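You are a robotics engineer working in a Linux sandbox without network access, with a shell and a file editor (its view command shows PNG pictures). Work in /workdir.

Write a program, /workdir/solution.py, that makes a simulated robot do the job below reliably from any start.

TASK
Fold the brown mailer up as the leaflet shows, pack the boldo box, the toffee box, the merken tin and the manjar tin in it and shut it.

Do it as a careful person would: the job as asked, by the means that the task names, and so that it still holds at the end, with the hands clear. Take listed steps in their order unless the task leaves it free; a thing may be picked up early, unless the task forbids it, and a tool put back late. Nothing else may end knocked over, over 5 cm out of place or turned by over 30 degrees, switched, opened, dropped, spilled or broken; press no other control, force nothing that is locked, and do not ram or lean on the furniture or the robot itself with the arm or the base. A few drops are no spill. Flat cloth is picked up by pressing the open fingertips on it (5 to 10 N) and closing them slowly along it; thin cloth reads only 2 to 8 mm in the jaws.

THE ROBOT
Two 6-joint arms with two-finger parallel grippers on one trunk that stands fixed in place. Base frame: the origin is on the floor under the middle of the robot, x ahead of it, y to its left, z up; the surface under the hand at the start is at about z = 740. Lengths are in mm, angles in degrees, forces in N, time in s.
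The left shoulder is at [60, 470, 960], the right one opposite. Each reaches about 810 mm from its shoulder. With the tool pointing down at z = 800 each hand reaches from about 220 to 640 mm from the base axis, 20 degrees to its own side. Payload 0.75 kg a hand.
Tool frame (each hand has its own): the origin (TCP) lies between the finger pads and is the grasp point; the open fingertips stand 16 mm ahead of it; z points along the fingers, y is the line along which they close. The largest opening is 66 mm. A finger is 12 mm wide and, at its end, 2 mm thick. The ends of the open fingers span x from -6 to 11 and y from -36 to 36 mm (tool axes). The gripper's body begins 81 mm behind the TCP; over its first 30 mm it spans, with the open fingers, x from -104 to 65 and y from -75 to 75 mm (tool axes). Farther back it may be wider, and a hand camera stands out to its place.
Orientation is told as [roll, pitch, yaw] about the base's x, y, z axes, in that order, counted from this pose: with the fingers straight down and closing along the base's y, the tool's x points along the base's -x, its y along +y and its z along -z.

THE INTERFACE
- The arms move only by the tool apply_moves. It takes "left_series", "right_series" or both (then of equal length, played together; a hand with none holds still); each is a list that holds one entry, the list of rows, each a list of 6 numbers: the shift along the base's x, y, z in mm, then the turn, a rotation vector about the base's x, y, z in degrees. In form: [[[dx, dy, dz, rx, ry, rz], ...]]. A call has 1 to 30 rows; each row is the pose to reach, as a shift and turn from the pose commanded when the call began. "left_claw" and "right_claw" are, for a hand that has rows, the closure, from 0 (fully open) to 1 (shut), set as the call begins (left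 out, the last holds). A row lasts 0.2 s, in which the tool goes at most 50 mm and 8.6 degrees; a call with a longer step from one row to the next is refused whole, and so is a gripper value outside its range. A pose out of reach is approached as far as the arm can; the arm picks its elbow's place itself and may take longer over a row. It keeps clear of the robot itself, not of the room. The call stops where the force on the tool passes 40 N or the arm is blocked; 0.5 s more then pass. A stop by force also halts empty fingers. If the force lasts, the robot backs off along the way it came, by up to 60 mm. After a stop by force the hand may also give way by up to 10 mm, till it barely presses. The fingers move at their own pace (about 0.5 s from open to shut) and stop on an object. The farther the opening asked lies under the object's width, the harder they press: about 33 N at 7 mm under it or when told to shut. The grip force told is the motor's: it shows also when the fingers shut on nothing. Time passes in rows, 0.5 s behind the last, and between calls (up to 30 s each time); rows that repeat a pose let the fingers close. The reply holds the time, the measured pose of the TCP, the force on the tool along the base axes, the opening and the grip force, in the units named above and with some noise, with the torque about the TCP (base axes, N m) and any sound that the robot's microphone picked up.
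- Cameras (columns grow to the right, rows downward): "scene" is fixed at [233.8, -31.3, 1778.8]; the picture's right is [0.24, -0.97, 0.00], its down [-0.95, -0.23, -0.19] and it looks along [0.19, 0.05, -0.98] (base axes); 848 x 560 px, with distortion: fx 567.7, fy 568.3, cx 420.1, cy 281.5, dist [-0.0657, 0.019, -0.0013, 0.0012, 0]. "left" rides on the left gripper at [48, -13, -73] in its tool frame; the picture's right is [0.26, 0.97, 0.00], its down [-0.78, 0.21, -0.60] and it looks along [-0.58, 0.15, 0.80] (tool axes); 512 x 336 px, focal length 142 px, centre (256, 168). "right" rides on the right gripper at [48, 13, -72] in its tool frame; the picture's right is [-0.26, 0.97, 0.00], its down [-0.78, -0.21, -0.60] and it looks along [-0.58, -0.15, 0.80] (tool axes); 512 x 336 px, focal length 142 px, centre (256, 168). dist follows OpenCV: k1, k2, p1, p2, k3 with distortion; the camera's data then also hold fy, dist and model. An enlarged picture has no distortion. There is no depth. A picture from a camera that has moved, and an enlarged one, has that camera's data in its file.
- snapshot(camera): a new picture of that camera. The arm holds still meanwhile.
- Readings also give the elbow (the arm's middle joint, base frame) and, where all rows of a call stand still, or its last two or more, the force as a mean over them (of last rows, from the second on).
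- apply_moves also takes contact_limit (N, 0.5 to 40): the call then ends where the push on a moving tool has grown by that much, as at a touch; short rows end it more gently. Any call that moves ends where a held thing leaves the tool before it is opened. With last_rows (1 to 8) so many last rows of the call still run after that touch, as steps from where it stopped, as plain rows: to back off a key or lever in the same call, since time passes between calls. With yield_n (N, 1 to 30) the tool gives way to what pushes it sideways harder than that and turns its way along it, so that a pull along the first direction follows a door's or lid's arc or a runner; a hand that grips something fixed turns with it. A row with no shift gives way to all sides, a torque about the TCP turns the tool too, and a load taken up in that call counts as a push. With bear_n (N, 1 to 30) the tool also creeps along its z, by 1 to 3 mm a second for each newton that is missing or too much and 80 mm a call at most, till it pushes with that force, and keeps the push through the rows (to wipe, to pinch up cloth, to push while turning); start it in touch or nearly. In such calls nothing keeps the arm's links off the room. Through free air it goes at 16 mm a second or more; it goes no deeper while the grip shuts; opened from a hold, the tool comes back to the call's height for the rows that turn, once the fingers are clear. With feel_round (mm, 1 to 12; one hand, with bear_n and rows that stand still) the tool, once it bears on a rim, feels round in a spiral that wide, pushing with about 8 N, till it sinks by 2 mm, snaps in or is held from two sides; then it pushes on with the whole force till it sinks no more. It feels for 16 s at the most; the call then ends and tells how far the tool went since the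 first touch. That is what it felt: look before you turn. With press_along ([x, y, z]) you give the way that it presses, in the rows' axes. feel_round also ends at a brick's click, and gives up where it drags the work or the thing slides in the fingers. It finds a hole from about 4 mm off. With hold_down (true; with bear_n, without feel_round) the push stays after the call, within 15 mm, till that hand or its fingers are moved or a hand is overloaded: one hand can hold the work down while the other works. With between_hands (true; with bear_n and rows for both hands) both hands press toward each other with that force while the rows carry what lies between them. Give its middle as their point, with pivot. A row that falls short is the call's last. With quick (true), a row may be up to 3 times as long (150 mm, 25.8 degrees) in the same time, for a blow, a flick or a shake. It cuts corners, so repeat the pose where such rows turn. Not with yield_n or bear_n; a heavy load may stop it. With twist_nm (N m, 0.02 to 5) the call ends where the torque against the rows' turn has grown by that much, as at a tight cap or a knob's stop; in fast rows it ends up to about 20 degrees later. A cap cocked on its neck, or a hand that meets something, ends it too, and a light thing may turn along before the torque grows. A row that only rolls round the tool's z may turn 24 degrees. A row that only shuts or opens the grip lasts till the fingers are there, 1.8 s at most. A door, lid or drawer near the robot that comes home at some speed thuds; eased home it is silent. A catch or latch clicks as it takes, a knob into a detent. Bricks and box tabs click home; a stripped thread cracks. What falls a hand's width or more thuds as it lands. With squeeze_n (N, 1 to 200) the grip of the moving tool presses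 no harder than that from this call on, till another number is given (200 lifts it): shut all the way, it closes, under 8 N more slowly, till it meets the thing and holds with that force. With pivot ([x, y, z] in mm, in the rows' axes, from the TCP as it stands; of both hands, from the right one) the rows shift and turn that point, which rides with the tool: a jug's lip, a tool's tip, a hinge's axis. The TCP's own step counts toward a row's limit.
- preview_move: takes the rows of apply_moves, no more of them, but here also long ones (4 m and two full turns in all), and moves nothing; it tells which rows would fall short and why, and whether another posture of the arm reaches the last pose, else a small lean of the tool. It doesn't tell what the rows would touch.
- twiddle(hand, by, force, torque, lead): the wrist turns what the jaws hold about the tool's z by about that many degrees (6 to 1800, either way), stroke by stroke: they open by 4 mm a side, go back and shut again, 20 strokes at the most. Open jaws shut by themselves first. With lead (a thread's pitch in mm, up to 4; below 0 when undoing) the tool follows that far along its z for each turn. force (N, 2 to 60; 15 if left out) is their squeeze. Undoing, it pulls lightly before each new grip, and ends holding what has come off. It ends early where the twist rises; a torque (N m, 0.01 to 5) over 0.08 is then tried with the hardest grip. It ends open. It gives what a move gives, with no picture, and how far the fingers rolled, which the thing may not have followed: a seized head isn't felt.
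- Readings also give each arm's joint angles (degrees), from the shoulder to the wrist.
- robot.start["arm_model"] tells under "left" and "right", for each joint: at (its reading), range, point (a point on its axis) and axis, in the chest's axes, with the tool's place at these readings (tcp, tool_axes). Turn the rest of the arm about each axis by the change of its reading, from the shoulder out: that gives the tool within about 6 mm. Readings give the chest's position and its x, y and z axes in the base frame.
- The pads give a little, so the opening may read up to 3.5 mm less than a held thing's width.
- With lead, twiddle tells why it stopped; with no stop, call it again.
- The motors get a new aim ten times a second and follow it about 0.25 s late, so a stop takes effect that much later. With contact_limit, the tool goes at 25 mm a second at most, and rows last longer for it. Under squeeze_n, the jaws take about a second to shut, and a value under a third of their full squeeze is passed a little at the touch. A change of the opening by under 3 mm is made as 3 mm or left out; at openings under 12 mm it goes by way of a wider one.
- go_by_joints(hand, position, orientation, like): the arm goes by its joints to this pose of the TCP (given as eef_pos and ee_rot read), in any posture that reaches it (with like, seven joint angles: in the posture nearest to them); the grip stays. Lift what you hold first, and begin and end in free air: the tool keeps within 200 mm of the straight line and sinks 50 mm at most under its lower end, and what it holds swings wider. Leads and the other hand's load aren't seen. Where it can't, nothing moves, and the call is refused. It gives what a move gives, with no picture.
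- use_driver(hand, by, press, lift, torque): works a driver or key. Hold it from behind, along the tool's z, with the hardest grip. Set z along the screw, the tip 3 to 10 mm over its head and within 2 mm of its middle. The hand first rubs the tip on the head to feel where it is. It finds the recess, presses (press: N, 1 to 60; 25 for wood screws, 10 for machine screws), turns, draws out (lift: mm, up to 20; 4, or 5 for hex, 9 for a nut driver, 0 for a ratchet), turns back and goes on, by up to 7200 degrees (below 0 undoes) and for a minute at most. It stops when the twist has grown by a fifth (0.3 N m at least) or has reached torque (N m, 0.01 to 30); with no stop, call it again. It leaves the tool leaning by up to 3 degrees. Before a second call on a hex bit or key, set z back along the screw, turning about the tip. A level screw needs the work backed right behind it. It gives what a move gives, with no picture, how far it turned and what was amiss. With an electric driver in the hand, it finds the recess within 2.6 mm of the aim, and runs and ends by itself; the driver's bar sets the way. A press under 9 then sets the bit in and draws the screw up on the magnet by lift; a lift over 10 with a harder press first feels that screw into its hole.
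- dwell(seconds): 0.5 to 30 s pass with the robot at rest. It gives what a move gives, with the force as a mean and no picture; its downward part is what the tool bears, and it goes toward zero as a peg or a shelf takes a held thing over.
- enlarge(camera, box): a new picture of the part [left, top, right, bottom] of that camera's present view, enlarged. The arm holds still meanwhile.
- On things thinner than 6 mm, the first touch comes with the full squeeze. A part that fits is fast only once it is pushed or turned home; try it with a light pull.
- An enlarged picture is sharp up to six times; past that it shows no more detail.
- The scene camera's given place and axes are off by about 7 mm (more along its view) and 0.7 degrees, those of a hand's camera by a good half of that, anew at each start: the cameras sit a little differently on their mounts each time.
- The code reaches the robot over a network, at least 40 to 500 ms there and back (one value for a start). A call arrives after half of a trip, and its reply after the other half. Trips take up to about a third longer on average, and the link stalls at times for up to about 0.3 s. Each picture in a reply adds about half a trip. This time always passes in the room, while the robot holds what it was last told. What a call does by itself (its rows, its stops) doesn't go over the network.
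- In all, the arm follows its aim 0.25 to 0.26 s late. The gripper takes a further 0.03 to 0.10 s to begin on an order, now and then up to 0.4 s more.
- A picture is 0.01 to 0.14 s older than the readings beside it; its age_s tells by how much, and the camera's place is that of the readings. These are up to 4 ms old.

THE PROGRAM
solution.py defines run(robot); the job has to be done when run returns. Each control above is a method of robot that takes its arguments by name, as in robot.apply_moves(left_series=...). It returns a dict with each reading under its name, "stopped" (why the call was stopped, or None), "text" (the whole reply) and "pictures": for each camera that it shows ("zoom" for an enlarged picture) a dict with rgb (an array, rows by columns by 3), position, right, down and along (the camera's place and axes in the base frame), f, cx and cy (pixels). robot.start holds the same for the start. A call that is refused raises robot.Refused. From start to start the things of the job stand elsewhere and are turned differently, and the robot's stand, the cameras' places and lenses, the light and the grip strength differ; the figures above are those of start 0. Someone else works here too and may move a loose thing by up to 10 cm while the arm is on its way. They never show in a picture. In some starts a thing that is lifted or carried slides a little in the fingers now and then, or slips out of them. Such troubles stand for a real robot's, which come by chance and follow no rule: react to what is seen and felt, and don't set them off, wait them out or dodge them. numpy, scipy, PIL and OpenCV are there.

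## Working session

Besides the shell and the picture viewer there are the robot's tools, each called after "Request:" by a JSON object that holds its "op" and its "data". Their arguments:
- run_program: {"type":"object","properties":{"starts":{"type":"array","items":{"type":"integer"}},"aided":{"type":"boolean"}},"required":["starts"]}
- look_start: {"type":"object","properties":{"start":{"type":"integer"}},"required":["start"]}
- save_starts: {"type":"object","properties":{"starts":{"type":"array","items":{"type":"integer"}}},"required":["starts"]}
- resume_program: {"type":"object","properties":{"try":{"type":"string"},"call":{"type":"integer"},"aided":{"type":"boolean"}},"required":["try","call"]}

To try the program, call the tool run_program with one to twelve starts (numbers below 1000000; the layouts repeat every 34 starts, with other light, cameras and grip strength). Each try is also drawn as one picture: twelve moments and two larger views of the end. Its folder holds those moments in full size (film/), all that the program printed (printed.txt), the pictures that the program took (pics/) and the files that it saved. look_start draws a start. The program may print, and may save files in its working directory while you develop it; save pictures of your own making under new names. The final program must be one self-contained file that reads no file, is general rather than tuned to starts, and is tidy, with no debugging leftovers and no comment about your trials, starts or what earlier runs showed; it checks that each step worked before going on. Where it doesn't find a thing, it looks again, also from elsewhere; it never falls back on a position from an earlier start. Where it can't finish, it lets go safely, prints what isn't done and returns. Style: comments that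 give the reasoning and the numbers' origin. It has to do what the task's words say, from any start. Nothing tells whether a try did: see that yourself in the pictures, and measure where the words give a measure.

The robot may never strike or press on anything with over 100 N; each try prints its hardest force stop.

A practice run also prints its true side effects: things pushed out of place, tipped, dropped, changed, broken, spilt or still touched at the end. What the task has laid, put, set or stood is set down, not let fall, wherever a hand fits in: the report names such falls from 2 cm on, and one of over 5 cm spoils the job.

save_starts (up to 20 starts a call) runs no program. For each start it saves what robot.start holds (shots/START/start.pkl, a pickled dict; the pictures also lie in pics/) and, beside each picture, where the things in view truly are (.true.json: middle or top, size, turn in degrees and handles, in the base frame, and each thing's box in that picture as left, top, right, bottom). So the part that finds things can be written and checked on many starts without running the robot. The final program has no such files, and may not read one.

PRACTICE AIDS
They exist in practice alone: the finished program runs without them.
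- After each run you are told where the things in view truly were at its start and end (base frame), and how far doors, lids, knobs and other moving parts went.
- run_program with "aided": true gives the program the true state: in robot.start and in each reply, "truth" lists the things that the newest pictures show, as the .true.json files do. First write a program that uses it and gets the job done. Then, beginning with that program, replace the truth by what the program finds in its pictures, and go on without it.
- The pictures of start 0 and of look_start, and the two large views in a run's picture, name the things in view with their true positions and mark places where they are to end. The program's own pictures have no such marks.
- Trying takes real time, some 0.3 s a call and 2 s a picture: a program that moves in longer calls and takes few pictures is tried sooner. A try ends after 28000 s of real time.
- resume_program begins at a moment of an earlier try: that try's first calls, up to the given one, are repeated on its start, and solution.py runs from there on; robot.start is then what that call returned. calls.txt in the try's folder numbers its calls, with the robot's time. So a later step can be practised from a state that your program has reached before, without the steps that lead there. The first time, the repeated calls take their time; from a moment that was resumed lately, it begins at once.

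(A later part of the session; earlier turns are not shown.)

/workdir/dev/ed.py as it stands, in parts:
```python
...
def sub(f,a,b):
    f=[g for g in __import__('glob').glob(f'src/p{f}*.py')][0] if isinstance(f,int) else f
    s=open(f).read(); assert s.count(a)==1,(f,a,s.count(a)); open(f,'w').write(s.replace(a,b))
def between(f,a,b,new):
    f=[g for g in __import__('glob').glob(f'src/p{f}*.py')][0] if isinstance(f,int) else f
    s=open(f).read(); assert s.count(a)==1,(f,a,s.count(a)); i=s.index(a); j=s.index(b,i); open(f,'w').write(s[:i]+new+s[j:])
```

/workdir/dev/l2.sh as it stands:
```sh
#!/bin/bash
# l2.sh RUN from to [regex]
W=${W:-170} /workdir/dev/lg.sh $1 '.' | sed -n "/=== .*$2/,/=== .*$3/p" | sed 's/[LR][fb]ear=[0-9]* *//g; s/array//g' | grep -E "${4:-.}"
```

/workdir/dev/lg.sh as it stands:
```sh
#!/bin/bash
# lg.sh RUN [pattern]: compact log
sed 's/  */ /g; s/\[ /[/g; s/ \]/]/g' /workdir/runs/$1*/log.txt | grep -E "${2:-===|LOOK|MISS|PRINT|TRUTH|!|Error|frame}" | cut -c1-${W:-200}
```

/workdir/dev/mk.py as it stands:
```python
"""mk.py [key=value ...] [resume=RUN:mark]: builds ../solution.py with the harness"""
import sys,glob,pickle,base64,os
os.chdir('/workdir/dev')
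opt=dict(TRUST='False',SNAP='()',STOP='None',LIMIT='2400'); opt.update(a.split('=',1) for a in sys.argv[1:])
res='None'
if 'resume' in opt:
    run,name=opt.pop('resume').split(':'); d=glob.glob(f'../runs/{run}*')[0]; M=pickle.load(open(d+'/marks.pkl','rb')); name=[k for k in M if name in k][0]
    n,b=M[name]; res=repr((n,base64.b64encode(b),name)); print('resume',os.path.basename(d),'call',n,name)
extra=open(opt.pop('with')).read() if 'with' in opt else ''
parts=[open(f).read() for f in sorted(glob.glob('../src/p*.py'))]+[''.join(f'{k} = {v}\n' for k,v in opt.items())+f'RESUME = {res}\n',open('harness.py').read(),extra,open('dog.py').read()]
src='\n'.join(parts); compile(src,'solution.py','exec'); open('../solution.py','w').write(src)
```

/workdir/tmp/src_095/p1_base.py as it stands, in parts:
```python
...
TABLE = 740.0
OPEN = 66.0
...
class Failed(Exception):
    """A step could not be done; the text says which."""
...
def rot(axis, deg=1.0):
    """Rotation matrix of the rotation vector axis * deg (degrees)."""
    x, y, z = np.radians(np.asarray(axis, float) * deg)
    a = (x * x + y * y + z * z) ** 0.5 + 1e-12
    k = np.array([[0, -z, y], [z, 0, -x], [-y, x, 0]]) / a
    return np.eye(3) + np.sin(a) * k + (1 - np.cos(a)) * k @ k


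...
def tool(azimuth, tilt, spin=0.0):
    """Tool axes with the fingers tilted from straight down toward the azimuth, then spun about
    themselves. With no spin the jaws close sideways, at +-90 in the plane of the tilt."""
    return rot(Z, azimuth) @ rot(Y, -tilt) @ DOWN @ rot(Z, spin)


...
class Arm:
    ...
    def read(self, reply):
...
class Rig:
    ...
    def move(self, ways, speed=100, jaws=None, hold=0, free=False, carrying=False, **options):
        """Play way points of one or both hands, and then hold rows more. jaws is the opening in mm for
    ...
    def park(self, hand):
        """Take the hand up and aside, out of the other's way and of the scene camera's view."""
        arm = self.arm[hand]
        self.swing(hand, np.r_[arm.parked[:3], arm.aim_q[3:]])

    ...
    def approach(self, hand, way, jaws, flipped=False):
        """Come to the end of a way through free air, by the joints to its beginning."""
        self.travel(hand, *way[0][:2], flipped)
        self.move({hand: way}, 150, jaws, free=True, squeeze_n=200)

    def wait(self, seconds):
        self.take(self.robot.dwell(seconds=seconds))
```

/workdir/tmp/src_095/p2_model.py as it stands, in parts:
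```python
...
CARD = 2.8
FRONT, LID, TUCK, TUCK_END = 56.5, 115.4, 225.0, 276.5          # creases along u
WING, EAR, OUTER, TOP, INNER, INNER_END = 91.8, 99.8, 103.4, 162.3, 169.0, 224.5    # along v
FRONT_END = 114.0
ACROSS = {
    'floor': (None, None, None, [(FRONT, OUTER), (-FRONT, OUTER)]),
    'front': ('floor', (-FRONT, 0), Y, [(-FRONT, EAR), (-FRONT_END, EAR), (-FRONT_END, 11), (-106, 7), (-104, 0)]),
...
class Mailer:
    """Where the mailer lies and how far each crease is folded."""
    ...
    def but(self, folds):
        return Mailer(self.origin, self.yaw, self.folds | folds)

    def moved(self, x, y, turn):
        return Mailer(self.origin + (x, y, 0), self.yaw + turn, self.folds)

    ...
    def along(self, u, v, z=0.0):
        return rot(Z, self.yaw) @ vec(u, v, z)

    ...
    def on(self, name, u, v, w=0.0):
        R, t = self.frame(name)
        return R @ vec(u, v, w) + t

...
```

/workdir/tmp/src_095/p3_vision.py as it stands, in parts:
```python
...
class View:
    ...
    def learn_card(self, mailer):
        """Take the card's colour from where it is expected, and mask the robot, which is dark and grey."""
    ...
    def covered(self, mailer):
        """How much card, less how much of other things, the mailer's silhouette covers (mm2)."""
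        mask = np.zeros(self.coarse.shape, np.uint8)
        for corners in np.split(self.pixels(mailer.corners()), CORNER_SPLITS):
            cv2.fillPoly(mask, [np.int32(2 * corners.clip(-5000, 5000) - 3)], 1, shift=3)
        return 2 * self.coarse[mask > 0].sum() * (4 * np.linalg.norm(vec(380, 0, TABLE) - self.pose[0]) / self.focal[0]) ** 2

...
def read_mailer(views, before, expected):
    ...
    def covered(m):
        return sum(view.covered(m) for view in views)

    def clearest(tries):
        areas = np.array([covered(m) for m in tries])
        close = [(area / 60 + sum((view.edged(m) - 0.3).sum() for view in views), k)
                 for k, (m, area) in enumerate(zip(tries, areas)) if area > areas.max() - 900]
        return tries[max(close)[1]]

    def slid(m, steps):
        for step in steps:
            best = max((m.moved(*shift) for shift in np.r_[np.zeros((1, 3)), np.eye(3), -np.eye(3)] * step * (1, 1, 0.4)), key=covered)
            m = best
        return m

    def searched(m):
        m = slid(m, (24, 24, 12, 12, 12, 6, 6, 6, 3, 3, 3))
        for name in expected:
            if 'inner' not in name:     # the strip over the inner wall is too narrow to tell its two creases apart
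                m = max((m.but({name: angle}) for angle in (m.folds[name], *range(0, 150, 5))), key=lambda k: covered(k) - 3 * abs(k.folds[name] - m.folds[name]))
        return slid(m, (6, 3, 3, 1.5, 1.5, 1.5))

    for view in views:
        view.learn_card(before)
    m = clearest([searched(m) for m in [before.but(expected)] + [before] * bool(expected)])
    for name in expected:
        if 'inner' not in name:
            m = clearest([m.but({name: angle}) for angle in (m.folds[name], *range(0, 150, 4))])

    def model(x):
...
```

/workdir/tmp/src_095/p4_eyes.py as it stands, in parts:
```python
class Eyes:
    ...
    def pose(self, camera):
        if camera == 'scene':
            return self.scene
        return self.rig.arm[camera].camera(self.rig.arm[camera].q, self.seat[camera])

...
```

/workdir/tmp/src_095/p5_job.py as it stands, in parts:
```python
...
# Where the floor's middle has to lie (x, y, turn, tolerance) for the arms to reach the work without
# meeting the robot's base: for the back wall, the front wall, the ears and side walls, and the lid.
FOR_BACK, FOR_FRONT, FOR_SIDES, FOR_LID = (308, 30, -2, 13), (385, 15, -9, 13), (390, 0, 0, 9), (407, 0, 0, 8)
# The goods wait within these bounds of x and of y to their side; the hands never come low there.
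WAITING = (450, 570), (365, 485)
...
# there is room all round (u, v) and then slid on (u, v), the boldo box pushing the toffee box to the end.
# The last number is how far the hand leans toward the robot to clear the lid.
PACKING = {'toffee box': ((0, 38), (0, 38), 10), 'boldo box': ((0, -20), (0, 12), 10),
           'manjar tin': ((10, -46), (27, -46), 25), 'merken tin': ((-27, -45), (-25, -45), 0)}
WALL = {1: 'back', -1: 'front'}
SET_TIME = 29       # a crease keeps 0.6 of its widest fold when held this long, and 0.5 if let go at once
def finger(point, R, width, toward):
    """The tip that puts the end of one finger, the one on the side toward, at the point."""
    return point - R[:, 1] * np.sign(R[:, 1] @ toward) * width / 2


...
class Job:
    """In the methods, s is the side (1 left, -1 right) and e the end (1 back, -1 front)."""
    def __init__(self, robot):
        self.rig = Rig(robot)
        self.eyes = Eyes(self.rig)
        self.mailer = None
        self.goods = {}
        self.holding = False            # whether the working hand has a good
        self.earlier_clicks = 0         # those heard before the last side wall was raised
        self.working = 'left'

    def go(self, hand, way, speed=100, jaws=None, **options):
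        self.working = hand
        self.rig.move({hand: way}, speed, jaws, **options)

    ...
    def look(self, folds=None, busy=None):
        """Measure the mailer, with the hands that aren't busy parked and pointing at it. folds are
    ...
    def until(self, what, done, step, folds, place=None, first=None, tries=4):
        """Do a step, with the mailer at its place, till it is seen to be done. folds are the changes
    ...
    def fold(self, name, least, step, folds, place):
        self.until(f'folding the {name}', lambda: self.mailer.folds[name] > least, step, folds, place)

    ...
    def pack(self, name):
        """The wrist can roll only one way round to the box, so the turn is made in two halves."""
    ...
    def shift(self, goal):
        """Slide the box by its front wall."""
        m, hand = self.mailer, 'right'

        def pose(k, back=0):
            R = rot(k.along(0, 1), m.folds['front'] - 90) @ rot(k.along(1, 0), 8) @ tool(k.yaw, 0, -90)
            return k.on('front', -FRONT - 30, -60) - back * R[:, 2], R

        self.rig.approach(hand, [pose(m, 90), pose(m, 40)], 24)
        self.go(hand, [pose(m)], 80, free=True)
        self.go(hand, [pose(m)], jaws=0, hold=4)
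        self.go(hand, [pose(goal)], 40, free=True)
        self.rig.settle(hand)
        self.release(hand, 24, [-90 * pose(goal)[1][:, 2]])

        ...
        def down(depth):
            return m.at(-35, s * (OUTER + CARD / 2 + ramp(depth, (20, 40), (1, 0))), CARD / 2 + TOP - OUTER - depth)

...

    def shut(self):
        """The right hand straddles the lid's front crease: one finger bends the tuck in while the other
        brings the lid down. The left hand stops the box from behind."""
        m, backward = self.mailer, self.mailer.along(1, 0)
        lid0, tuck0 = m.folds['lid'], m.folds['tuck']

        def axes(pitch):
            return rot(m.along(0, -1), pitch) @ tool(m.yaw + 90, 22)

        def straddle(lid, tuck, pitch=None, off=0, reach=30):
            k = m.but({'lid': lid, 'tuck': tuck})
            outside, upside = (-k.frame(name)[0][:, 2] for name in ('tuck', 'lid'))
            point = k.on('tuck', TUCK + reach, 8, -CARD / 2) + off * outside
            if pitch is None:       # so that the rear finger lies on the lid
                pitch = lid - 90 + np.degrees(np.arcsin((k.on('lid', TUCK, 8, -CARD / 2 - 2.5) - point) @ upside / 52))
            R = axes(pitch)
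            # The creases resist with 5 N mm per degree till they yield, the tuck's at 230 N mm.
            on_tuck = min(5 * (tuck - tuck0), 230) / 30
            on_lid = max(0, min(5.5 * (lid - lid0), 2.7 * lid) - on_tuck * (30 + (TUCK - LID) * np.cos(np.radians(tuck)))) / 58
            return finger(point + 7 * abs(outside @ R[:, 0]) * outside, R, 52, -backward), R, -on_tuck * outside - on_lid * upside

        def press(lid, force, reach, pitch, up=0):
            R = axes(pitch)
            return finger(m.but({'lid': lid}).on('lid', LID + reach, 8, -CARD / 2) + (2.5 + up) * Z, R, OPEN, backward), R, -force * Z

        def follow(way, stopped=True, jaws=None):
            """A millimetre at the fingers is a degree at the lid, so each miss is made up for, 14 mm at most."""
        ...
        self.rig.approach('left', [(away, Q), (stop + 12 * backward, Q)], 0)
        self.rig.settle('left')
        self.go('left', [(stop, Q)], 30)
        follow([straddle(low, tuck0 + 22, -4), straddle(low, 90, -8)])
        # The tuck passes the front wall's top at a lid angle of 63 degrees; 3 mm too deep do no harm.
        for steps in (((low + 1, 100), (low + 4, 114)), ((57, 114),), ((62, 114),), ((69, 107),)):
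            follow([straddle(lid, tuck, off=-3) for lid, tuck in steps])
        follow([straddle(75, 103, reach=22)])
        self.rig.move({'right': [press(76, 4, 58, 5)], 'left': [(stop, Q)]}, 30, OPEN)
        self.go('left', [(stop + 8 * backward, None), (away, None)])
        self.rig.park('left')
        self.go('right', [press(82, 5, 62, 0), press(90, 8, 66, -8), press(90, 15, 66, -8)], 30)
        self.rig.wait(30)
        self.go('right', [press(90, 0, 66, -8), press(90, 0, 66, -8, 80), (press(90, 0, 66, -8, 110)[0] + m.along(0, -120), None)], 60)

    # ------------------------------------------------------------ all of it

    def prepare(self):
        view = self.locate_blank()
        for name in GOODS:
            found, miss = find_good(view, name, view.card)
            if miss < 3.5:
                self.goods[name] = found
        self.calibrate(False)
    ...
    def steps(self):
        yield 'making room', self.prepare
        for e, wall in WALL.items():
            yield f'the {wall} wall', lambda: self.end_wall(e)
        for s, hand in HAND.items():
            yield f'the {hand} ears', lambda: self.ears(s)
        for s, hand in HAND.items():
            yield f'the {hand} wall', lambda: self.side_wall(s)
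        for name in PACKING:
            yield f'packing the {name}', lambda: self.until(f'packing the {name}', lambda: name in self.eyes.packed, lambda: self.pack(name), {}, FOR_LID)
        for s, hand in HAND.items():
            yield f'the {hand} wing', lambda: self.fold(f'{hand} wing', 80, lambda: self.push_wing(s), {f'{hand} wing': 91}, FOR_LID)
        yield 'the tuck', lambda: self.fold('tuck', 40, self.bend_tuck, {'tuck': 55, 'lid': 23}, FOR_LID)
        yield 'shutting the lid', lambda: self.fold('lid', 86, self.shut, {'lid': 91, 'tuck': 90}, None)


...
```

```bash
cd /workdir; W=330 dev/l2.sh 095_start8 'the tuck' 'end' | tail -22 | cut -c1-330; for n in 1 2 3 12 19 30 31 32 34; do W=200 dev/l2.sh 095_start$n 'shutting the lid' 'end' 'shut:1617|LOOK' | cut -c1-150 | head -3; done; cat dev/rd.py
```

```text
[920] hold_tuck:1543 l [43.4 34.8 181.6] e [-1.6 -0.2 -1.5] F [22 -20 2] w36 
[921] hold_tuck:1543 l [47.4 34.2 188.8] e [2.4 -0.8 5.8] F [22 -19 4] w36 
[922] hold_tuck:1544 l [45. 34.5 188.7] e [-0. -0.5 5.6] F [-7 7 4] w2 
[923] hold_tuck:1545 l [43.3 34.7 188.4] e [-1.7 -0.3 5.3] F [-5 5 15] w2 
[924] bend_tuck:1554 l [24.7 33.8 151.2] e [-5.7 -1.2 -13.8] F [-4 5 8] w2 
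 ![926] left hand out of reach, approached as far as the arm can: row 12 (row 12: the arm would meet the robot's body; short by 4.0 mm and 1.0 degrees) / the left forearm leant on something, up to 6 N
[926] bend_tuck:1556 l [-4.4 43.9 151.9] e [0. 0. 0.] F [9 -10 0] w2 
PRINT folding the tuck: the left hand was kept from its way; looking again
 ![927] the left forearm leant on something, up to 7 N
[927] let_go:1044 l [-3.1 46.1 148.3] e [1.3 2.2 -3.6] F [6 -8 0] w2 
 ![928] the left forearm leant on something, up to 9 N
[928] let_go:1045 l [-2.9 46.8 147.7] e [1.5 2.9 -4.2] F [7 -10 -4] w18 
 ![929] left hand out of reach, approached as far as the arm can: row 1 (row 1: the arm would meet the robot's body; short by 15.0 mm and 0.0 degrees) / the left forearm leant on something, up to 10 N
[929] let_go:1046 l [-2.4 49.2 145.7] e [0. 0. 0.] F [9 -10 -6] w18 
PRINT Not done: the tuck, and all after it (the left hand was kept from its way).
 ![930] the left forearm leant on something, up to 10 N
[930] let_go:1044 l [-2.4 49.4 145.5] e [0. 0.2 -0.2] F [8 -10 -7] w18 
 ![931] the left forearm leant on something, up to 9 N
[931] let_go:1045 l [-2.2 50.3 145.2] e [0.3 1.1 -0.4] F [6 -3 -3] w34 
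 ![932] left hand out of reach, approached as far as the arm can: row 1 (row 1: the arm would meet the robot's body; short by 18.0 mm and 0.0 degrees) / the left forearm leant on something, up to 8 N
[932] let_go:1046 l [-2.2 50.3 145.2] e [0. 0. 0.] F [5 -4 -2] w34 
PRINT The hands could not be drawn back.
[925] shut:1617 r [-36.9 2.9 64.7] e [5.8 -5.1 -3.6] F [0 -1 11] w66 | tilt 0 [396.4 0.5] 2.4 f=89 b=91 lid=91 tuck=88 Lout=90 Ltop=82 Lin=97 Lwing=91
[934] LOOK true tilt 0 [396.4 0.3] 2.4 f=89 b=91 lid=91 tuck=88 Lout=90 Ltop=82 Lin=97 Lwing=91 Rout=90 Rtop=83 Rin=96 Rwing=89
[934] LOOK seen [394.9 0.4] 2.6 f=90 b=92 lid=92 tuck=88 Lout=91 Ltop=90 Lin=93 Lwing=91 Rout=90 Rtop=79 Rin=99 Rwing=93 (share 0.99, 2.1 s)
[854] shut:1617 r [-37.6 3.7 66.] e [6.4 -4.3 -0.8] F [-4 -7 14] w66 | tilt 0 [401.3 1.3] 1.6 f=89 b=91 lid=91 tuck=88 Lout=90 Ltop=84 Lin=95 Lwing=92
[863] LOOK true tilt 0 [401.1 1.3] 1.7 f=89 b=91 lid=91 tuck=88 Lout=90 Ltop=84 Lin=95 Lwing=92 Rout=90 Rtop=83 Rin=96 Rwing=92
[863] LOOK seen [400.2 2.] 1.7 f=90 b=92 lid=91 tuck=85 Lout=90 Ltop=86 Lin=95 Lwing=92 Rout=90 Rtop=77 Rin=96 Rwing=90 (share 0.99, 1.8 s)
[868] shut:1617 r [-39.2 2.1 65.9] e [5.6 -5.9 -0.] F [-5 -6 14] w66 | tilt 0 [399.5 0.7] 5.3 f=89 b=91 lid=91 tuck=88 Lout=90 Ltop=84 Lin=95 Lwing=89
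[877] LOOK true tilt 0 [399.2 0.6] 5.5 f=89 b=91 lid=91 tuck=88 Lout=90 Ltop=84 Lin=95 Lwing=89 Rout=90 Rtop=82 Rin=97 Rwing=91
[877] LOOK seen [398.2 1.6] 5.6 f=91 b=92 lid=90 tuck=86 Lout=92 Ltop=85 Lin=95 Lwing=87 Rout=90 Rtop=79 Rin=98 Rwing=94 (share 0.99, 2.1 s)
[851] shut:1617 r [-37.7 1. 66.1] e [6.8 -6.7 -0.3] F [-4 -6 15] w66 | tilt 0 [395.3 -0.6] 6.3 f=89 b=91 lid=91 tuck=88 Lout=90 Ltop=84 Lin=96 Lwing=9
[860] LOOK true tilt 0 [395.1 -0.4] 6.3 f=89 b=91 lid=91 tuck=88 Lout=90 Ltop=84 Lin=96 Lwing=92 Rout=90 Rtop=81 Rin=98 Rwing=89
[860] LOOK seen [393.8 -0.8] 6.3 f=91 b=92 lid=91 tuck=88 Lout=90 Ltop=83 Lin=98 Lwing=90 Rout=91 Rtop=75 Rin=101 Rwing=89 (share 1.00, 1.9 s)
[913] shut:1617 r [-38.8 1.5 65.6] e [4.6 -6.4 -2.] F [3 2 12] w66 | tilt 0 [392.9 1.2] 2.1 f=89 b=91 lid=91 tuck=88 Lout=90 Ltop=82 Lin=97 Lwing=95 R
[922] LOOK true tilt 0 [392.7 0.9] 2.2 f=89 b=91 lid=91 tuck=88 Lout=90 Ltop=83 Lin=97 Lwing=95 Rout=90 Rtop=84 Rin=96 Rwing=94
[922] LOOK seen [391.3 1.4] 2.3 f=89 b=92 lid=92 tuck=148 Lout=91 Ltop=81 Lin=96 Lwing=96 Rout=99 Rtop=62 Rin=99 Rwing=97 (share 0.96, 2.0 s)
[853] shut:1617 r [-36.4 3.6 66.] e [7.5 -4.2 -1.] F [-2 -2 15] w66 | tilt 0 [400.4 -0.3] 3.2 f=89 b=91 lid=91 tuck=88 Lout=90 Ltop=84 Lin=95 Lwing=92
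[862] LOOK true tilt 0 [399.7 -0.4] 3.2 f=89 b=91 lid=91 tuck=88 Lout=90 Ltop=84 Lin=95 Lwing=92 Rout=90 Rtop=81 Rin=98 Rwing=90
[862] LOOK seen [399. 1.5] 3.3 f=90 b=91 lid=119 tuck=148 Lout=92 Ltop=87 Lin=90 Lwing=94 Rout=99 Rtop=52 Rin=103 Rwing=88 (share 0.87, 1.4 s)
[916] shut:1617 r [-40.4 3. 65.] e [3.5 -5. -2.] F [-3 -4 13] w66 | tilt 0 [400.2 6.] 3.6 f=89 b=91 lid=91 tuck=88 Lout=89 Ltop=84 Lin=95 Lwing=91 Rou
[925] LOOK true tilt 0 [399.9 6.1] 3.7 f=89 b=91 lid=91 tuck=88 Lout=90 Ltop=84 Lin=95 Lwing=91 Rout=90 Rtop=83 Rin=97 Rwing=90
[925] LOOK seen [399.3 7.1] 3.6 f=92 b=92 lid=91 tuck=82 Lout=91 Ltop=83 Lin=98 Lwing=93 Rout=91 Rtop=139 Rin=3 Rwing=87 (share 0.87, 1.8 s)
[830] shut:1617 r [-39.8 4.3 66.3] e [5.1 -3.6 0.5] F [2 1 13] w66 | tilt 0 [403.6 -6.2] 4.5 f=89 b=91 lid=91 tuck=88 Lout=89 Ltop=84 Lin=95 Lwing=91 
[839] LOOK true tilt 0 [403.1 -6.4] 4.7 f=89 b=91 lid=91 tuck=88 Lout=90 Ltop=84 Lin=95 Lwing=91 Rout=90 Rtop=81 Rin=98 Rwing=91
[839] LOOK seen [402.1 -6.2] 4.7 f=91 b=92 lid=92 tuck=85 Lout=91 Ltop=84 Lin=96 Lwing=92 Rout=91 Rtop=72 Rin=97 Rwing=95 (share 1.00, 2.0 s)
[873] shut:1617 r [-30.9 4.6 78.4] e [12.2 -3. 10.5] F [2 -1 21] w66 | tilt 0 [400.2 -4.7] 4.0 f=89 b=91 lid=74 tuck=101 Lout=90 Ltop=83 Lin=96 Lwing=
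[882] LOOK true tilt 0 [397.5 -4.8] 4.0 f=89 b=91 lid=74 tuck=101 Lout=90 Ltop=83 Lin=96 Lwing=97 Rout=90 Rtop=82 Rin=97 Rwing=90
[882] LOOK seen [396.7 -4.1] 4.0 f=90 b=91 lid=76 tuck=102 Lout=91 Ltop=80 Lin=96 Lwing=92 Rout=98 Rtop=65 Rin=98 Rwing=94 (share 0.96, 1.5 s)
"""rd.py RUNGLOB [calls...]: read_mailer on recorded looks"""
exec(open('/workdir/dev/lk.py').read().split("if __name__")[0])
from multiprocessing import Pool
def short(k):
    for a, b in {'left': 'L', 'right': 'R', 'front': 'f', 'back': 'b', 'outer': 'out', 'inner': 'in', ' ': ''}.items(): k = k.replace(a, b)
    return k
def one(a):
    f,prev=a; d=load(f); t=time.time(); true=d['true']
    if 'before' in d: before,exp=Mailer(*d['before']),d['expected']
    else:
        exp={k:d['guess'].folds[k] for k in d['loose']}; before=d['guess'].but({k:load(prev)['true'].folds[k] for k in exp} if prev else {})
    views=[v for v in d['views'] if v.pose[0][2]>880]
    m,share=read_mailer(views,before,exp)
    if true is None: return f'{f[14:-4]} share {share:.2f} {m.origin[:2]} {m.yaw:.1f} '+' '.join(f'{short(k)}={v:.0f}' for k,v in m.folds.items() if abs(v)>2),None
    def F(m): return {k:v+m.folds[k.replace('top','inner')] if 'top' in k else v for k,v in m.folds.items() if 'inner' not in k}
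    off={k:v-F(true)[k] for k,v in F(m).items()}
    if len(sys.argv)>2: cv2.imwrite(f'/workdir/tmp/rd_{f[-8:-4]}.png',np.hstack([draw(v,[(true,(255,0,0)),(m,(0,255,0))]) for v in views]+[np.zeros((420,640,3),'u1')]*(3-len(views)))[...,::-1])
    return f"{f[14:-4].replace('/look','')} {time.time()-t:.1f}s share {share:.2f} {(m.origin-true.origin)[:2]} {m.yaw-true.yaw:.1f} "+' '.join(f"{short(k)}{v:+.0f}({F(true)[k]:.0f}{'' if k in d['fresh'] else '?'})" for k,v in off.items() if abs(v)>float(os.environ.get('TOL',2.5))),np.r_[(m.origin-true.origin)[:2],m.yaw-true.yaw]
import os
if __name__=='__main__':
    jobs=[]
    for r in sorted(glob.glob(f'/workdir/runs/{sys.argv[1]}*')):
        fs=sorted(glob.glob(r+'/look_*.pkl')); jobs+=[(f,p) for f,p in zip(fs,[None]+fs) if len(sys.argv)<3 or str(int(f[-8:-4])) in sys.argv[2:]]
    cv2.setNumThreads(1); E=[]
    with Pool(2) as P:
        for line,e in P.imap(one,jobs):
            E+=[e]*(e is not None)
            if not os.environ.get('Q') or e is None or '(' in line or np.abs(e).max()>2: print(line,flush=True)
    if E: print('rms',np.sqrt(np.mean(np.square(E),0)),'mean',np.mean(E,0),len(E))
    if len(sys.argv)>2: cv2.imwrite('/workdir/tmp/v.png',np.vstack([cv2.imread(f'/workdir/tmp/rd_{f[-8:-4]}.png') for f,_ in jobs]))
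```

```bash
cd /workdir; cp -r src tmp/src_095b; grep -h "LOOK seen" runs/09[45]*/log.txt | grep -o "[LR]wing=[0-9]*" | cut -d= -f2 | sort -n | uniq -c | awk '{printf "%s:%s ", $2,$1}'; echo; grep -h "LOOK true" runs/09[45]*/log.txt | grep -o "[LR]wing=[0-9]*" | cut -d= -f2 | sort -n | uniq -c | awk '{printf "%s:%s ", $2,$1}'; echo; cat dev/lk.py | head -30; cd dev; Q=1 TOL=9 timeout 550 python3 rd.py 095_start2 2>&1 | cut -c1-200 | tail -30
```

```text
:6 2:89 3:9 4:2 34:1 81:1 83:1 87:5 88:6 89:9 90:16 91:31 92:40 93:29 94:17 95:14 96:6 97:8 
34:1 80:1 83:1 88:7 89:13 90:32 91:41 92:71 93:4 94:3 95:4 97:6 
import pickle, glob, sys, time, numpy as np
exec(''.join(open(f).read() for f in sorted(glob.glob('/workdir/src/p*.py'))))
np.set_printoptions(precision=1, suppress=True, linewidth=200)
def load(f):
    d=pickle.load(open(f,'rb')); d['views']=[View(dict(p,rgb=cv2.imdecode(b,1)),pose) for p,b,pose in d['views']]
    for k in ('guess','true'):
        if 'look' in f and d[k]: d[k]=Mailer(*d[k])
    return d
def draw(v,ms,size=(640,420),poses=None):
    im=np.ascontiguousarray(np.uint8(v.rgb.clip(0,255)))
    for k,(m,c) in enumerate(ms):
        pose=poses[k] if poses and poses[k] else v.pose
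        P=v.pixels(m.outline(pose[0])[m.shows(pose[0]),0],pose)
        for p in P: cv2.circle(im,tuple(np.int32(p*8)),12,c,-1,cv2.LINE_AA,3)
    k=min(size[0]/im.shape[1],size[1]/im.shape[0]); im=cv2.resize(im,None,fx=k,fy=k,interpolation=cv2.INTER_AREA); out=np.zeros((size[1],size[0],3),'u1'); out[:im.shape[0],:im.shape[1]]=im
    return out
if __name__=='__main__':
    rows=[]
    for c in sys.argv[2:]:
        d=load(glob.glob(f'/workdir/runs/{sys.argv[1]}*/look_{int(c):04d}.pkl')[0]); rows.append(np.hstack([draw(v,[(d['true'] or d['guess'],(0,255,0))]) for v in d['views']]))
    cv2.imwrite('/workdir/tmp/v.png',np.vstack(rows)[...,::-1])
multiprocessing.pool.RemoteTraceback: 
"""
Traceback (most recent call last):
  File "/workdir/dev/rd.py", line 8, in one
    f,prev=a; d=load(f); t=time.time(); true=d['true']
                ~~~~^^^
  File "<string>", line 7, in load
KeyError: 'guess'
"""

The above exception was the direct cause of the following exception:

Traceback (most recent call last):
  File "/workdir/dev/rd.py", line 26, in <module>
    for line,e in P.imap(one,jobs):
                  ~~~~~~^^^^^^^^^^
KeyError: 'guess'
```

```bash
cd /workdir/dev; sed -i "s/if 'look' in f and d\[k\]/if 'look' in f and d.get(k)/" lk.py; cat ed.py; cat > /tmp/e1.py <<'EOF'
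exec(open('/workdir/dev/ed.py').read())
sub(3, """    def searched(m):
        m = slid(m, (24, 24, 12, 12, 12, 6, 6, 6, 3, 3, 3))
        for name in expected:
            if 'inner' not in name:     # the strip over the inner wall is too narrow to tell its two creases apart
                m = max((m.but({name: angle}) for angle in (m.folds[name], *range(0, 150, 5))), key=lambda k: covered(k) - 3 * abs(k.folds[name] - m.folds[name]))
        return slid(m, (6, 3, 3, 1.5, 1.5, 1.5))

    for view in views:
        view.learn_card(before)
    m = clearest([searched(m) for m in [before.but(expected)] + [before] * bool(expected)])
    for name in expected:
        if 'inner' not in name:
            m = clearest([m.but({name: angle}) for angle in (m.folds[name], *range(0, 150, 4))])
""", """    def swung(m, name, step):
        return [m] + [m.but({name: angle}) for angle in range(0, {'lid': 93, 'tuck': 117}.get(name, 150), step)]

    def searched(m):
        m = slid(m, (24, 24, 12, 12, 12, 6, 6, 6, 3, 3, 3))
        for name in loose:
            m = max(swung(m, name, 5), key=lambda k: covered(k) - 3 * abs(k.folds[name] - m.folds[name]))
        return slid(m, (6, 3, 3, 1.5, 1.5, 1.5))

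    for view in views:
        view.learn_card(before)
    # The strip over the inner wall is too narrow to tell its two creases apart. An upright lid is easily bent.
    loose = [name for name in expected if 'inner' not in name] + ['lid'] * (before.folds['back'] > 60 and 'lid' not in expected)
    starts = [before.but(expected)] + [before] * bool(expected)
    if expected.get('lid', 0) > HALF_SHUT['lid']:
        starts.append(before.but(HALF_SHUT))
    m = clearest([searched(m) for m in starts])
    for name in loose:
        m = clearest(swung(m, name, 4))
""")
sub(3, """            best = max((m.moved(*shift) for shift in np.r_[np.zeros((1, 3)), np.eye(3), -np.eye(3)] * step * (1, 1, 0.4)), key=covered)
            m = best
""", """            m = max([m.moved(*shift) for shift in np.r_[np.zeros((1, 3)), np.eye(3), -np.eye(3)] * step * (1, 1, 0.4)], key=covered)
""")
sub(2, "FRONT_END = 114.0\n", "FRONT_END = 114.0\nHALF_SHUT = {'lid': 75, 'tuck': 101}        # the tuck is inside the front wall, down to the goods' tops\n")
EOF
python3 /tmp/e1.py; (Q=1 TOL=9 timeout 560 python3 rd.py 095_start2 2>&1; ) | sed -E 's/[LR][fb]ear[+-][0-9]+\([0-9?]+\) ?//g' | grep -E '\(|rms' | cut -c1-200 | tail -30
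```

```text
import os; os.chdir('/workdir')
def sub(f,a,b):
    f=[g for g in __import__('glob').glob(f'src/p{f}*.py')][0] if isinstance(f,int) else f
    s=open(f).read(); assert s.count(a)==1,(f,a,s.count(a)); open(f,'w').write(s.replace(a,b))
def between(f,a,b,new):
    f=[g for g in __import__('glob').glob(f'src/p{f}*.py')][0] if isinstance(f,int) else f
    s=open(f).read(); assert s.count(a)==1,(f,a,s.count(a)); i=s.index(a); j=s.index(b,i); open(f,'w').write(s[:i]+new+s[j:])
Traceback (most recent call last):
Traceback (most recent call last):
```

```bash
cd /workdir/dev; Q=1 TOL=9 timeout 560 python3 rd.py 095_start26 973 2>&1 | head -20 | cut -c1-200
```

```text
095_start26_0973 1.4s share 0.94 [-1.1 -0.1] -0.1 Rfear+13(89) Rbear+12(90?)
rms [1.1 0.1 0.1] mean [-1.1 -0.1 -0.1] 1
```

```bash
cd /workdir/dev; Q=1 TOL=9 timeout 560 python3 rd.py 095_start2 2>&1 | grep -v "^ *[~^]" | tail -30 | cut -c1-200
```

```text
multiprocessing.pool.RemoteTraceback: 
"""
Traceback (most recent call last):
  File "/workdir/dev/rd.py", line 13, in one
    m,share=read_mailer(views,before,exp)
  File "<string>", line 736, in read_mailer
TypeError: can't multiply sequence by non-int of type 'numpy.bool'
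"""

The above exception was the direct cause of the following exception:

Traceback (most recent call last):
  File "/workdir/dev/rd.py", line 26, in <module>
    for line,e in P.imap(one,jobs):
TypeError: can't multiply sequence by non-int of type 'numpy.bool'
```

```bash
cd /workdir/dev; cat > /tmp/e1.py <<'EOF'
exec(open('/workdir/dev/ed.py').read())
sub(3, """    loose = [name for name in expected if 'inner' not in name] + ['lid'] * (before.folds['back'] > 60 and 'lid' not in expected)
""", """    loose = [name for name in expected if 'inner' not in name]
    if before.folds['back'] > 60 and 'lid' not in loose:
        loose.append('lid')
""")
EOF
python3 /tmp/e1.py; (Q=1 TOL=5 timeout 570 python3 rd.py 095 2>&1; ) > /workdir/tmp/rd095.txt; cat /workdir/tmp/rd095.txt | sed -E 's/[LR]([fb]ear|top)[+-][0-9]+\([-0-9?]+\) ?//g' | grep -E '\(|rms' | cut -c1-200 | tail -50; tail -1 /workdir/tmp/rd095.txt
```

```text
095_start17_0883 0.6s share 0.89 [-1.7 -0.1] 0.1 Rwing-7(92)
095_start17_0905 0.8s share 0.01 [-222.3  -43.2] 4.8 b+6(89?) lid-34(29) tuck-8(2) Lwing+5(92) 
095_start17_0908 0.9s share 0.01 [-222.4  -78. ] 4.9 b+6(89?) lid-35(29) tuck-9(2) Lwing+5(92) 
095_start17_0911 0.9s share 0.00 [-234.4 -105. ] -1.1 b+6(89?) lid-35(29) tuck-9(2) Lwing+5(92) 
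095_start17_0914 0.9s share 0.00 [-244.9 -186. ] -3.5 b+6(89?) lid-35(29) tuck-9(2) Lwing+5(92) 
095_start19_0523 1.7s share 0.93 [-0.5 -0.1] -0.1 Lout-9(16?)
095_start19_0538 1.3s share 0.94 [-1.4 -0.1] 0.0 Lout-5(16?)
095_start19_0697 4.2s share 0.92 [-1.1  1.1] -0.0 Rout+7(90) 
095_start19_0714 0.9s share 0.91 [-1.2  0.9] 0.1 Rout+8(90) 
095_start19_0737 0.9s share 0.92 [-1.2  1.1] 0.0 Rout+8(90) 
095_start19_0757 1.2s share 0.92 [-1.2  1.2] 0.1 Rout+8(90) 
095_start19_0780 1.1s share 0.91 [-1.1  0.5] 0.2 Rout+9(90) 
095_start19_0803 0.9s share 0.91 [-1.1  0.2] 0.2 Rout+9(90) 
095_start19_0829 1.4s share 0.92 [-1.4  0.6] 0.2 Rout+9(90) 
095_start19_0855 1.5s share 0.91 [-0.4  0.7] 0.1 Rout+9(90) 
095_start19_0877 1.2s share 0.91 [-0.9  1.1] 0.2 Rout+9(90) 
095_start19_0922 1.6s share 0.96 [-1.7  0.4] 0.0 tuck+28(88) Rout+9(90) 
095_start30_0651 4.1s share 0.90 [-0.2  0.8] 0.2 Rout+9(90) 
095_start30_0666 1.1s share 0.90 [-0.7  0.9] 0.1 Rout+9(90) 
095_start30_0687 1.0s share 0.91 [-0.5  1.1] -0.0 Rout+9(90) 
095_start30_0707 1.4s share 0.89 [-0.4  1.1] 0.1 Rout+9(90) 
095_start30_0727 1.3s share 0.88 [-0.5  0.6] 0.2 Rout+9(90) 
095_start30_0747 1.0s share 0.88 [-0.6  0.9] 0.0 Rout+9(90) 
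095_start30_0771 1.5s share 0.89 [0.1 0.8] 0.3 Rout+9(90) 
095_start30_0797 1.6s share 0.89 [-0.5  1.1] 0.3 Rout+9(90) 
095_start30_0819 1.5s share 0.93 [0.2 0.8] 0.1 Rout+9(90) 
095_start30_0862 1.6s share 0.92 [-0.6  2. ] 0.2 tuck+7(88) Rout+9(90) 
095_start31_0703 3.0s share 0.80 [0.2 1.5] -0.1 f+6(89?) 
095_start31_0925 1.8s share 0.87 [-0.6  1. ] -0.1 tuck-6(88?) 
095_start32_0622 3.9s share 0.92 [-0.6  0.1] 0.2 Rout+10(90) 
095_start34_0657 4.0s share 0.91 [-0.4  0.9] -0.0 Rout+8(90?) 
095_start34_0673 0.8s share 0.91 [-1.6  0.7] 0.2 Rout+8(90) 
095_start34_0693 1.0s share 0.94 [-1.3  1.4] 0.1 Rout+8(90) 
095_start34_0717 1.0s share 0.90 [-1.3  1.1] 0.1 Rout+8(90) 
095_start34_0740 0.8s share 0.90 [-1.5  0.9] 0.3 Rout+9(90) 
095_start34_0761 1.1s share 0.91 [-1.6  1.2] 0.2 Rout+8(90) 
095_start34_0787 1.4s share 0.90 [-0.6  0.3] 0.2 Rout+9(90) 
095_start34_0813 1.6s share 0.90 [-1.6  1.3] 0.2 Rout+8(90) 
095_start34_0835 1.4s share 0.94 [-1.4  1.3] -0.0 Rout+9(90) 
095_start34_0882 1.4s share 0.96 [-0.8  0.7] -0.0 Rout+8(90) 
095_start34_0894 1.4s share 0.95 [-1.  -0.2] -0.0 Lwing-6(97) Rout+9(90) 
095_start34_0897 1.5s share 0.96 [-0.8 -0. ] -0.0 Rout+9(90) 
095_start34_0910 1.6s share 0.96 [-0.7 -0.5] 0.2 tuck+7(100) Rout+8(90) 
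095_start34_0913 1.5s share 0.96 [-0.7 -0.5] 0.1 tuck+6(100) Rout+8(90) 
095_start34_0923 1.7s share 0.95 [-0.5 -0.7] 0.0 Rout+10(90) 
095_start8_0505 2.0s share 0.91 [-1.5  0.1] -0.0 Lout-8(15?)
095_start8_0882 1.0s share 0.88 [-0.8 -0.6] 0.2 b+5(88?) lid-6(16?) Rwing+5(91)
095_start8_0898 0.7s share 0.85 [-0.5 -0.5] 0.1 b+7(89?) lid-11(14) Rwing+8(83)
095_start8_0914 0.7s share 0.81 [ 0.6 -0.8] 0.0 b+9(89?) lid-10(13?) Rwing+11(80)
rms [23.2 11.6  0.7] mean [-3.3 -0.8  0. ] 400
rms [23.2 11.6  0.7] mean [-3.3 -0.8  0. ] 400
```

```bash
cd /workdir/dev; cat > /tmp/e1.py <<'EOF'
exec(open('/workdir/dev/ed.py').read())
sub(5, "'boldo box': ((0, -20), (0, 12), 10),", "'boldo box': ((0, -20), (0, 8), 10),")
sub(5, "'merken tin': ((-27, -45), (-25, -45), 0)}", "'merken tin': ((-27, -45), (-19, -45), 0)}")
sub(5, """# The last number is how far the hand leans toward the robot to clear the lid.
""", """# They end clear of the wings (|v| > 86) and of the tuck (u < -51). The last number is how far the hand
# leans toward the robot to clear the lid.
""")
sub(5, """# meeting the robot's base: for the back wall, the front wall, the ears and side walls, and the lid.
FOR_BACK, FOR_FRONT, FOR_SIDES, FOR_LID = (308, 30, -2, 13), (385, 15, -9, 13), (390, 0, 0, 9), (407, 0, 0, 8)
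""", """# meeting the robot's base: for the back wall, the front wall, the ears and side walls, the goods, and the lid.
FOR_BACK, FOR_FRONT, FOR_SIDES = (308, 30, -2, 13), (385, 15, -9, 13), (390, 0, 0, 9)
FOR_GOODS, FOR_LID = (408, 0, 0, 9), (413, 0, 0, 14)
""")
sub(5, "lambda: self.pack(name), {}, FOR_LID)", "lambda: self.pack(name), {}, FOR_GOODS)")
sub(5, "self.fold(f'{hand} wing', 80,", "self.fold(f'{hand} wing', 84,")
sub(5, '''        """Slide the box by its front wall."""
        m, hand = self.mailer, 'right'
''', '''        """Slide the box by its front wall, taken above the goods and so near its notch that the hand clears the wings."""
        m, hand = self.mailer, 'right'
        arm = self.rig.arm[hand]
''')
sub(5, "k.on('front', -FRONT - 30, -60)", "k.on('front', -FRONT - 36, -30)")
sub(5, """        self.go(hand, [pose(m)], 80, free=True)
        self.go(hand, [pose(m)], jaws=0, hold=4)
        self.go(hand, [pose(goal)], 40, free=True)
""", """        self.go(hand, [pose(m)], 80)
        if np.linalg.norm(arm.tip - arm.aim[0]) > 10:
            raise Failed('the jaws do not get over the front wall')
        self.go(hand, [pose(m)], jaws=0, hold=4, free=True)
        self.go(hand, [pose(goal)], 40, free=True)
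""")
# shut: split in two
sub(5, '''    def shut(self):
        """The right hand straddles the lid's front crease: one finger bends the tuck in while the other
        brings the lid down. The left hand stops the box from behind."""
        m, backward = self.mailer, self.mailer.along(1, 0)
        lid0, tuck0 = m.folds['lid'], m.folds['tuck']

        def axes(pitch):
            return rot(m.along(0, -1), pitch) @ tool(m.yaw + 90, 22)

''', '''    def lid_axes(self, pitch):
        return rot(self.mailer.along(0, -1), pitch) @ tool(self.mailer.yaw + 90, 22)

    def on_lid(self, lid, force, reach, pitch, up=0):
        """The way point at which the rear finger of the open right hand presses on the lid, reach mm from its hinge."""
        R, point = self.lid_axes(pitch), self.mailer.but({'lid': lid}).on('lid', LID + reach, 8, -CARD / 2)
        return finger(point + (2.5 + up) * Z, R, OPEN, self.mailer.along(1, 0)), R, -force * Z

    def tuck_in(self):
        """The right hand straddles the lid's front crease: one finger bends the tuck in while the other
        brings the lid down. The left hand stops the box from behind."""
        m, backward = self.mailer, self.mailer.along(1, 0)
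        lid0, tuck0 = m.folds['lid'], m.folds['tuck']

''')
sub(5, "            R = axes(pitch)\n            # The creases", "            R = self.lid_axes(pitch)\n            # The creases")
sub(5, """        def press(lid, force, reach, pitch, up=0):
            R = axes(pitch)
            return finger(m.but({'lid': lid}).on('lid', LID + reach, 8, -CARD / 2) + (2.5 + up) * Z, R, OPEN, backward), R, -force * Z

""", "")
between(5, "        self.rig.move({'right': [press(76, 4, 58, 5)]", "    # ------------------------------------------------------------ all of it", '''        self.rig.move({'right': [self.on_lid(76, 4, 58, 5)], 'left': [(stop, Q)]}, 30, OPEN)
        self.go('left', [(stop + 8 * backward, None), (away, None)])
        self.rig.park('left')

    def shut(self):
        """Tuck the lid in, unless it is in already, and hold it down till its creases have set."""
        if self.mailer.folds['lid'] < 64:
            self.tuck_in()
        else:
            self.rig.approach('right', [self.on_lid(76, 0, 58, 5, up) for up in (80, 30)], OPEN)
        self.go('right', [self.on_lid(82, 5, 62, 0), self.on_lid(90, 8, 66, -8), self.on_lid(90, 15, 66, -8)], 30)
        self.rig.wait(SET_TIME)
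        tip, R, _ = self.on_lid(90, 0, 66, -8)
        self.lid_home = self.rig.arm['right'].tip[2] < tip[2] + 6       # a millimetre here is about a degree
        self.go('right', [(tip, R), (tip + 80 * Z, R), (tip + self.mailer.along(0, -120, 110), R)], 60)

''')
sub(5, "        self.working = 'left'\n", "        self.lid_home = False           # whether the lid was felt to go all the way down\n        self.working = 'left'\n")
sub(5, "        yield 'shutting the lid', lambda: self.fold('lid', 86, self.shut, {'lid': 91, 'tuck': 90}, None)\n",
"""        yield 'shutting the lid', lambda: self.until('shutting the lid', lambda: self.lid_home and self.mailer.folds['lid'] > 86,
                                                     self.shut, {'lid': 91, 'tuck': 88}, tries=3)
""")
EOF
python3 /tmp/e1.py; cat > x8.py <<'EOF'
import os
_bring = Job.bring
def bring(job, place):
    _bring(job, place)
    if job.mailer.folds['front'] > 55:
        d = eval(os.environ.get('D', '0,0,0')); goal = Mailer((place[0] + d[0] * place[3] * .97, place[1] + d[1] * place[3] * .97, TABLE), place[2] + d[2] * place[3] / 3.1, job.mailer.folds)
        job.shift(goal); job.mailer = goal; job.look()
Job.bring = bring
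EOF
python3 mk.py TRUST=True with=x8.py; FULL=1 timeout 500 python3 dry.py 0 | grep -E "^0|shift|pack|shut|tuck|wing|Trace|Error|Not"
```

```text
The mailer is folded, packed and shut.
0 {'swing': 357, 'snapshot': 39, 'enlarge': 141, 'move': 451, 'dwell': 17} rows 2420
   bring/drag:1231 l {'cube/left wing': -5}
   bring/drag:1231 r {'cube/right wing': 5}
   bring/drag:1237 r {'cube/right wing': 5}
   push_ear/sweep:1374 r {'rail/right wing': 4}
   lift_inner/pin:1190 l {'rail/left wing': 4, 'rail/lid': 4}
   lift_inner/pin:1191 l {'rail/lid': 4, 'rail/left wing': 4}
   lift_inner/unpin:1195 l {'rail/lid': 4, 'rail/left wing': 4}
   crease_top/pin:1190 l {'rail/left wing': 4, 'rail/lid': 4}
   crease_top/pin:1191 l {'rail/lid': 4, 'rail/left wing': 4}
   crease_top/unpin:1195 l {'rail/lid': 4, 'rail/left wing': 4}
   crease_outer/pin:1190 l {'rail/lid': 4, 'rail/left wing': 4}
   crease_outer/pin:1191 l {'rail/lid': 4, 'rail/left wing': 4}
   crease_outer/unpin:1195 l {'rail/lid': 4, 'rail/left wing': 4}
   side_wall/latch:1527 r {'cube/right wing': 4}
   side_wall/latch:1528 r {'cube/right wing': 4, 'cube/lid': 6}
   side_wall/latch:1529 r {'cube/lid': 4, 'cube/right wing': 4}
   side_wall/latch:1530 r {'rail/right inner': 2, 'cube/lid': 3, 'cube/right wing': 3}
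   side_wall/latch:1531 r {'rail/right inner': 5, 'cube/lid': 3, 'cube/right wing': 3}
   side_wall/latch:1532 r {'rail/right inner': 2, 'cube/right wing': 3}
   side_wall/latch:1536 r {'rail/right inner': 2, 'cube/right wing': 3}
   side_wall/latch:1537 r {'rail/right inner': 2, 'cube/right wing': 3}
   side_wall/latch:1538 r {'cube/right wing': 4}
   bend_tuck:1570 l {'base': -7, 'base x': -35, 'base z': -7}
   shut/tuck_in:1623 l {'cube/lid': -4}
   shut/tuck_in:1624 l {'cube/lid': -4}
   shut/tuck_in:1624 r {'cube/tuck': -2}
   shut/tuck_in:1627 l {'cube/lid': -4}
   shut/tuck_in:1627 r {'cube/tuck': -17, 'rail/tuck': -22, 'rail/lid': 4, 'motor/tuck': 3}
   shut/tuck_in:1628 l {'cube/lid': -4}
   shut/tuck_in:1628 r {'rail/lid': 0, 'rail/tuck': -25, 'motor/tuck': -1}
   shut/tuck_in:1629 l {'cube/lid': -4}
   shut/tuck_in:1629 r {'rail/lid': -11, 'rail/tuck': -24, 'motor/tuck': -3}
   shut/tuck_in:1630 l {'cube/lid': 3}
   shut:1639 r {'rail/lid': -33, 'rail/tuck': -23, 'motor/tuck': -9}
   shut:1643 r {'rail/lid': -33, 'rail/tuck': -21, 'motor/tuck': -9, 'cube/tuck': 0}
```

```bash
cd /workdir/dev; for D in "1,1,1" "1,-1,-1" "-1,1,-1" "-1,-1,1" "1,1,-1" "1,-1,1" "-1,1,1" "-1,-1,-1"; do echo "== $D"; D=$D timeout 200 python3 dry.py 0 | grep -E "shift|pack|shut|tuck|wing|Trace|Error|Not|reach|no ik|looking"; done 2>&1 | cut -c1-160
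```

```text
== 1,1,1
folding the right ears: the right hand cannot reach [ 511. -194.  826.]; looking again
folding the left wing: the right hand cannot reach [493. -32. 926.]; looking again
Not done: the left wing, and all after it (the right hand cannot reach [ 501. -106. 1023.]).
0 {'swing': 319, 'snapshot': 39, 'enlarge': 123, 'move': 390, 'dwell': 10} rows 2039
== 1,-1,-1
folding the right wing: the left hand cannot reach [493.  32. 926.]; looking again
Not done: the right wing, and all after it (the left hand cannot reach [ 501.  106. 1023.]).
0 {'swing': 336, 'snapshot': 39, 'enlarge': 129, 'move': 414, 'dwell': 13} rows 2186
== -1,1,-1
The mailer is folded, packed and shut.
0 {'swing': 358, 'snapshot': 39, 'enlarge': 141, 'move': 451, 'dwell': 17} rows 2423
   bend_tuck:1570 l {'base': -7, 'base x': -42, 'base z': -7}
== -1,-1,1
The mailer is folded, packed and shut.
0 {'swing': 358, 'snapshot': 39, 'enlarge': 141, 'move': 451, 'dwell': 17} rows 2421
   bend_tuck:1570 l {'base': -9, 'base x': -54, 'base z': -9}
== 1,1,-1
shutting the lid: the left hand cannot reach [508.  19. 788.]; looking again
The mailer is folded, packed and shut.
0 {'swing': 361, 'snapshot': 39, 'enlarge': 144, 'move': 448, 'dwell': 17} rows 2403
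   bend_tuck:1570 l {'base': -4, 'base x': -15, 'base z': -5}
   bend_tuck:1572 l {'base': -4, 'base x': -15, 'base z': -4}
== 1,-1,1
The mailer is folded, packed and shut.
0 {'swing': 357, 'snapshot': 39, 'enlarge': 141, 'move': 451, 'dwell': 17} rows 2420
   bend_tuck:1570 l {'base': -4, 'base x': -27, 'base z': -7}
== -1,1,1
The mailer is folded, packed and shut.
0 {'swing': 358, 'snapshot': 39, 'enlarge': 141, 'move': 451, 'dwell': 17} rows 2423
   bend_tuck:1570 l {'base': -7, 'base x': -54, 'base z': -15}
== -1,-1,-1
shutting the lid: the left hand cannot reach [481.  -8. 788.]; looking again
The mailer is folded, packed and shut.
0 {'swing': 362, 'snapshot': 39, 'enlarge': 144, 'move': 448, 'dwell': 17} rows 2404
   bend_tuck:1570 l {'base': -7, 'base x': -42, 'base z': -7}
```

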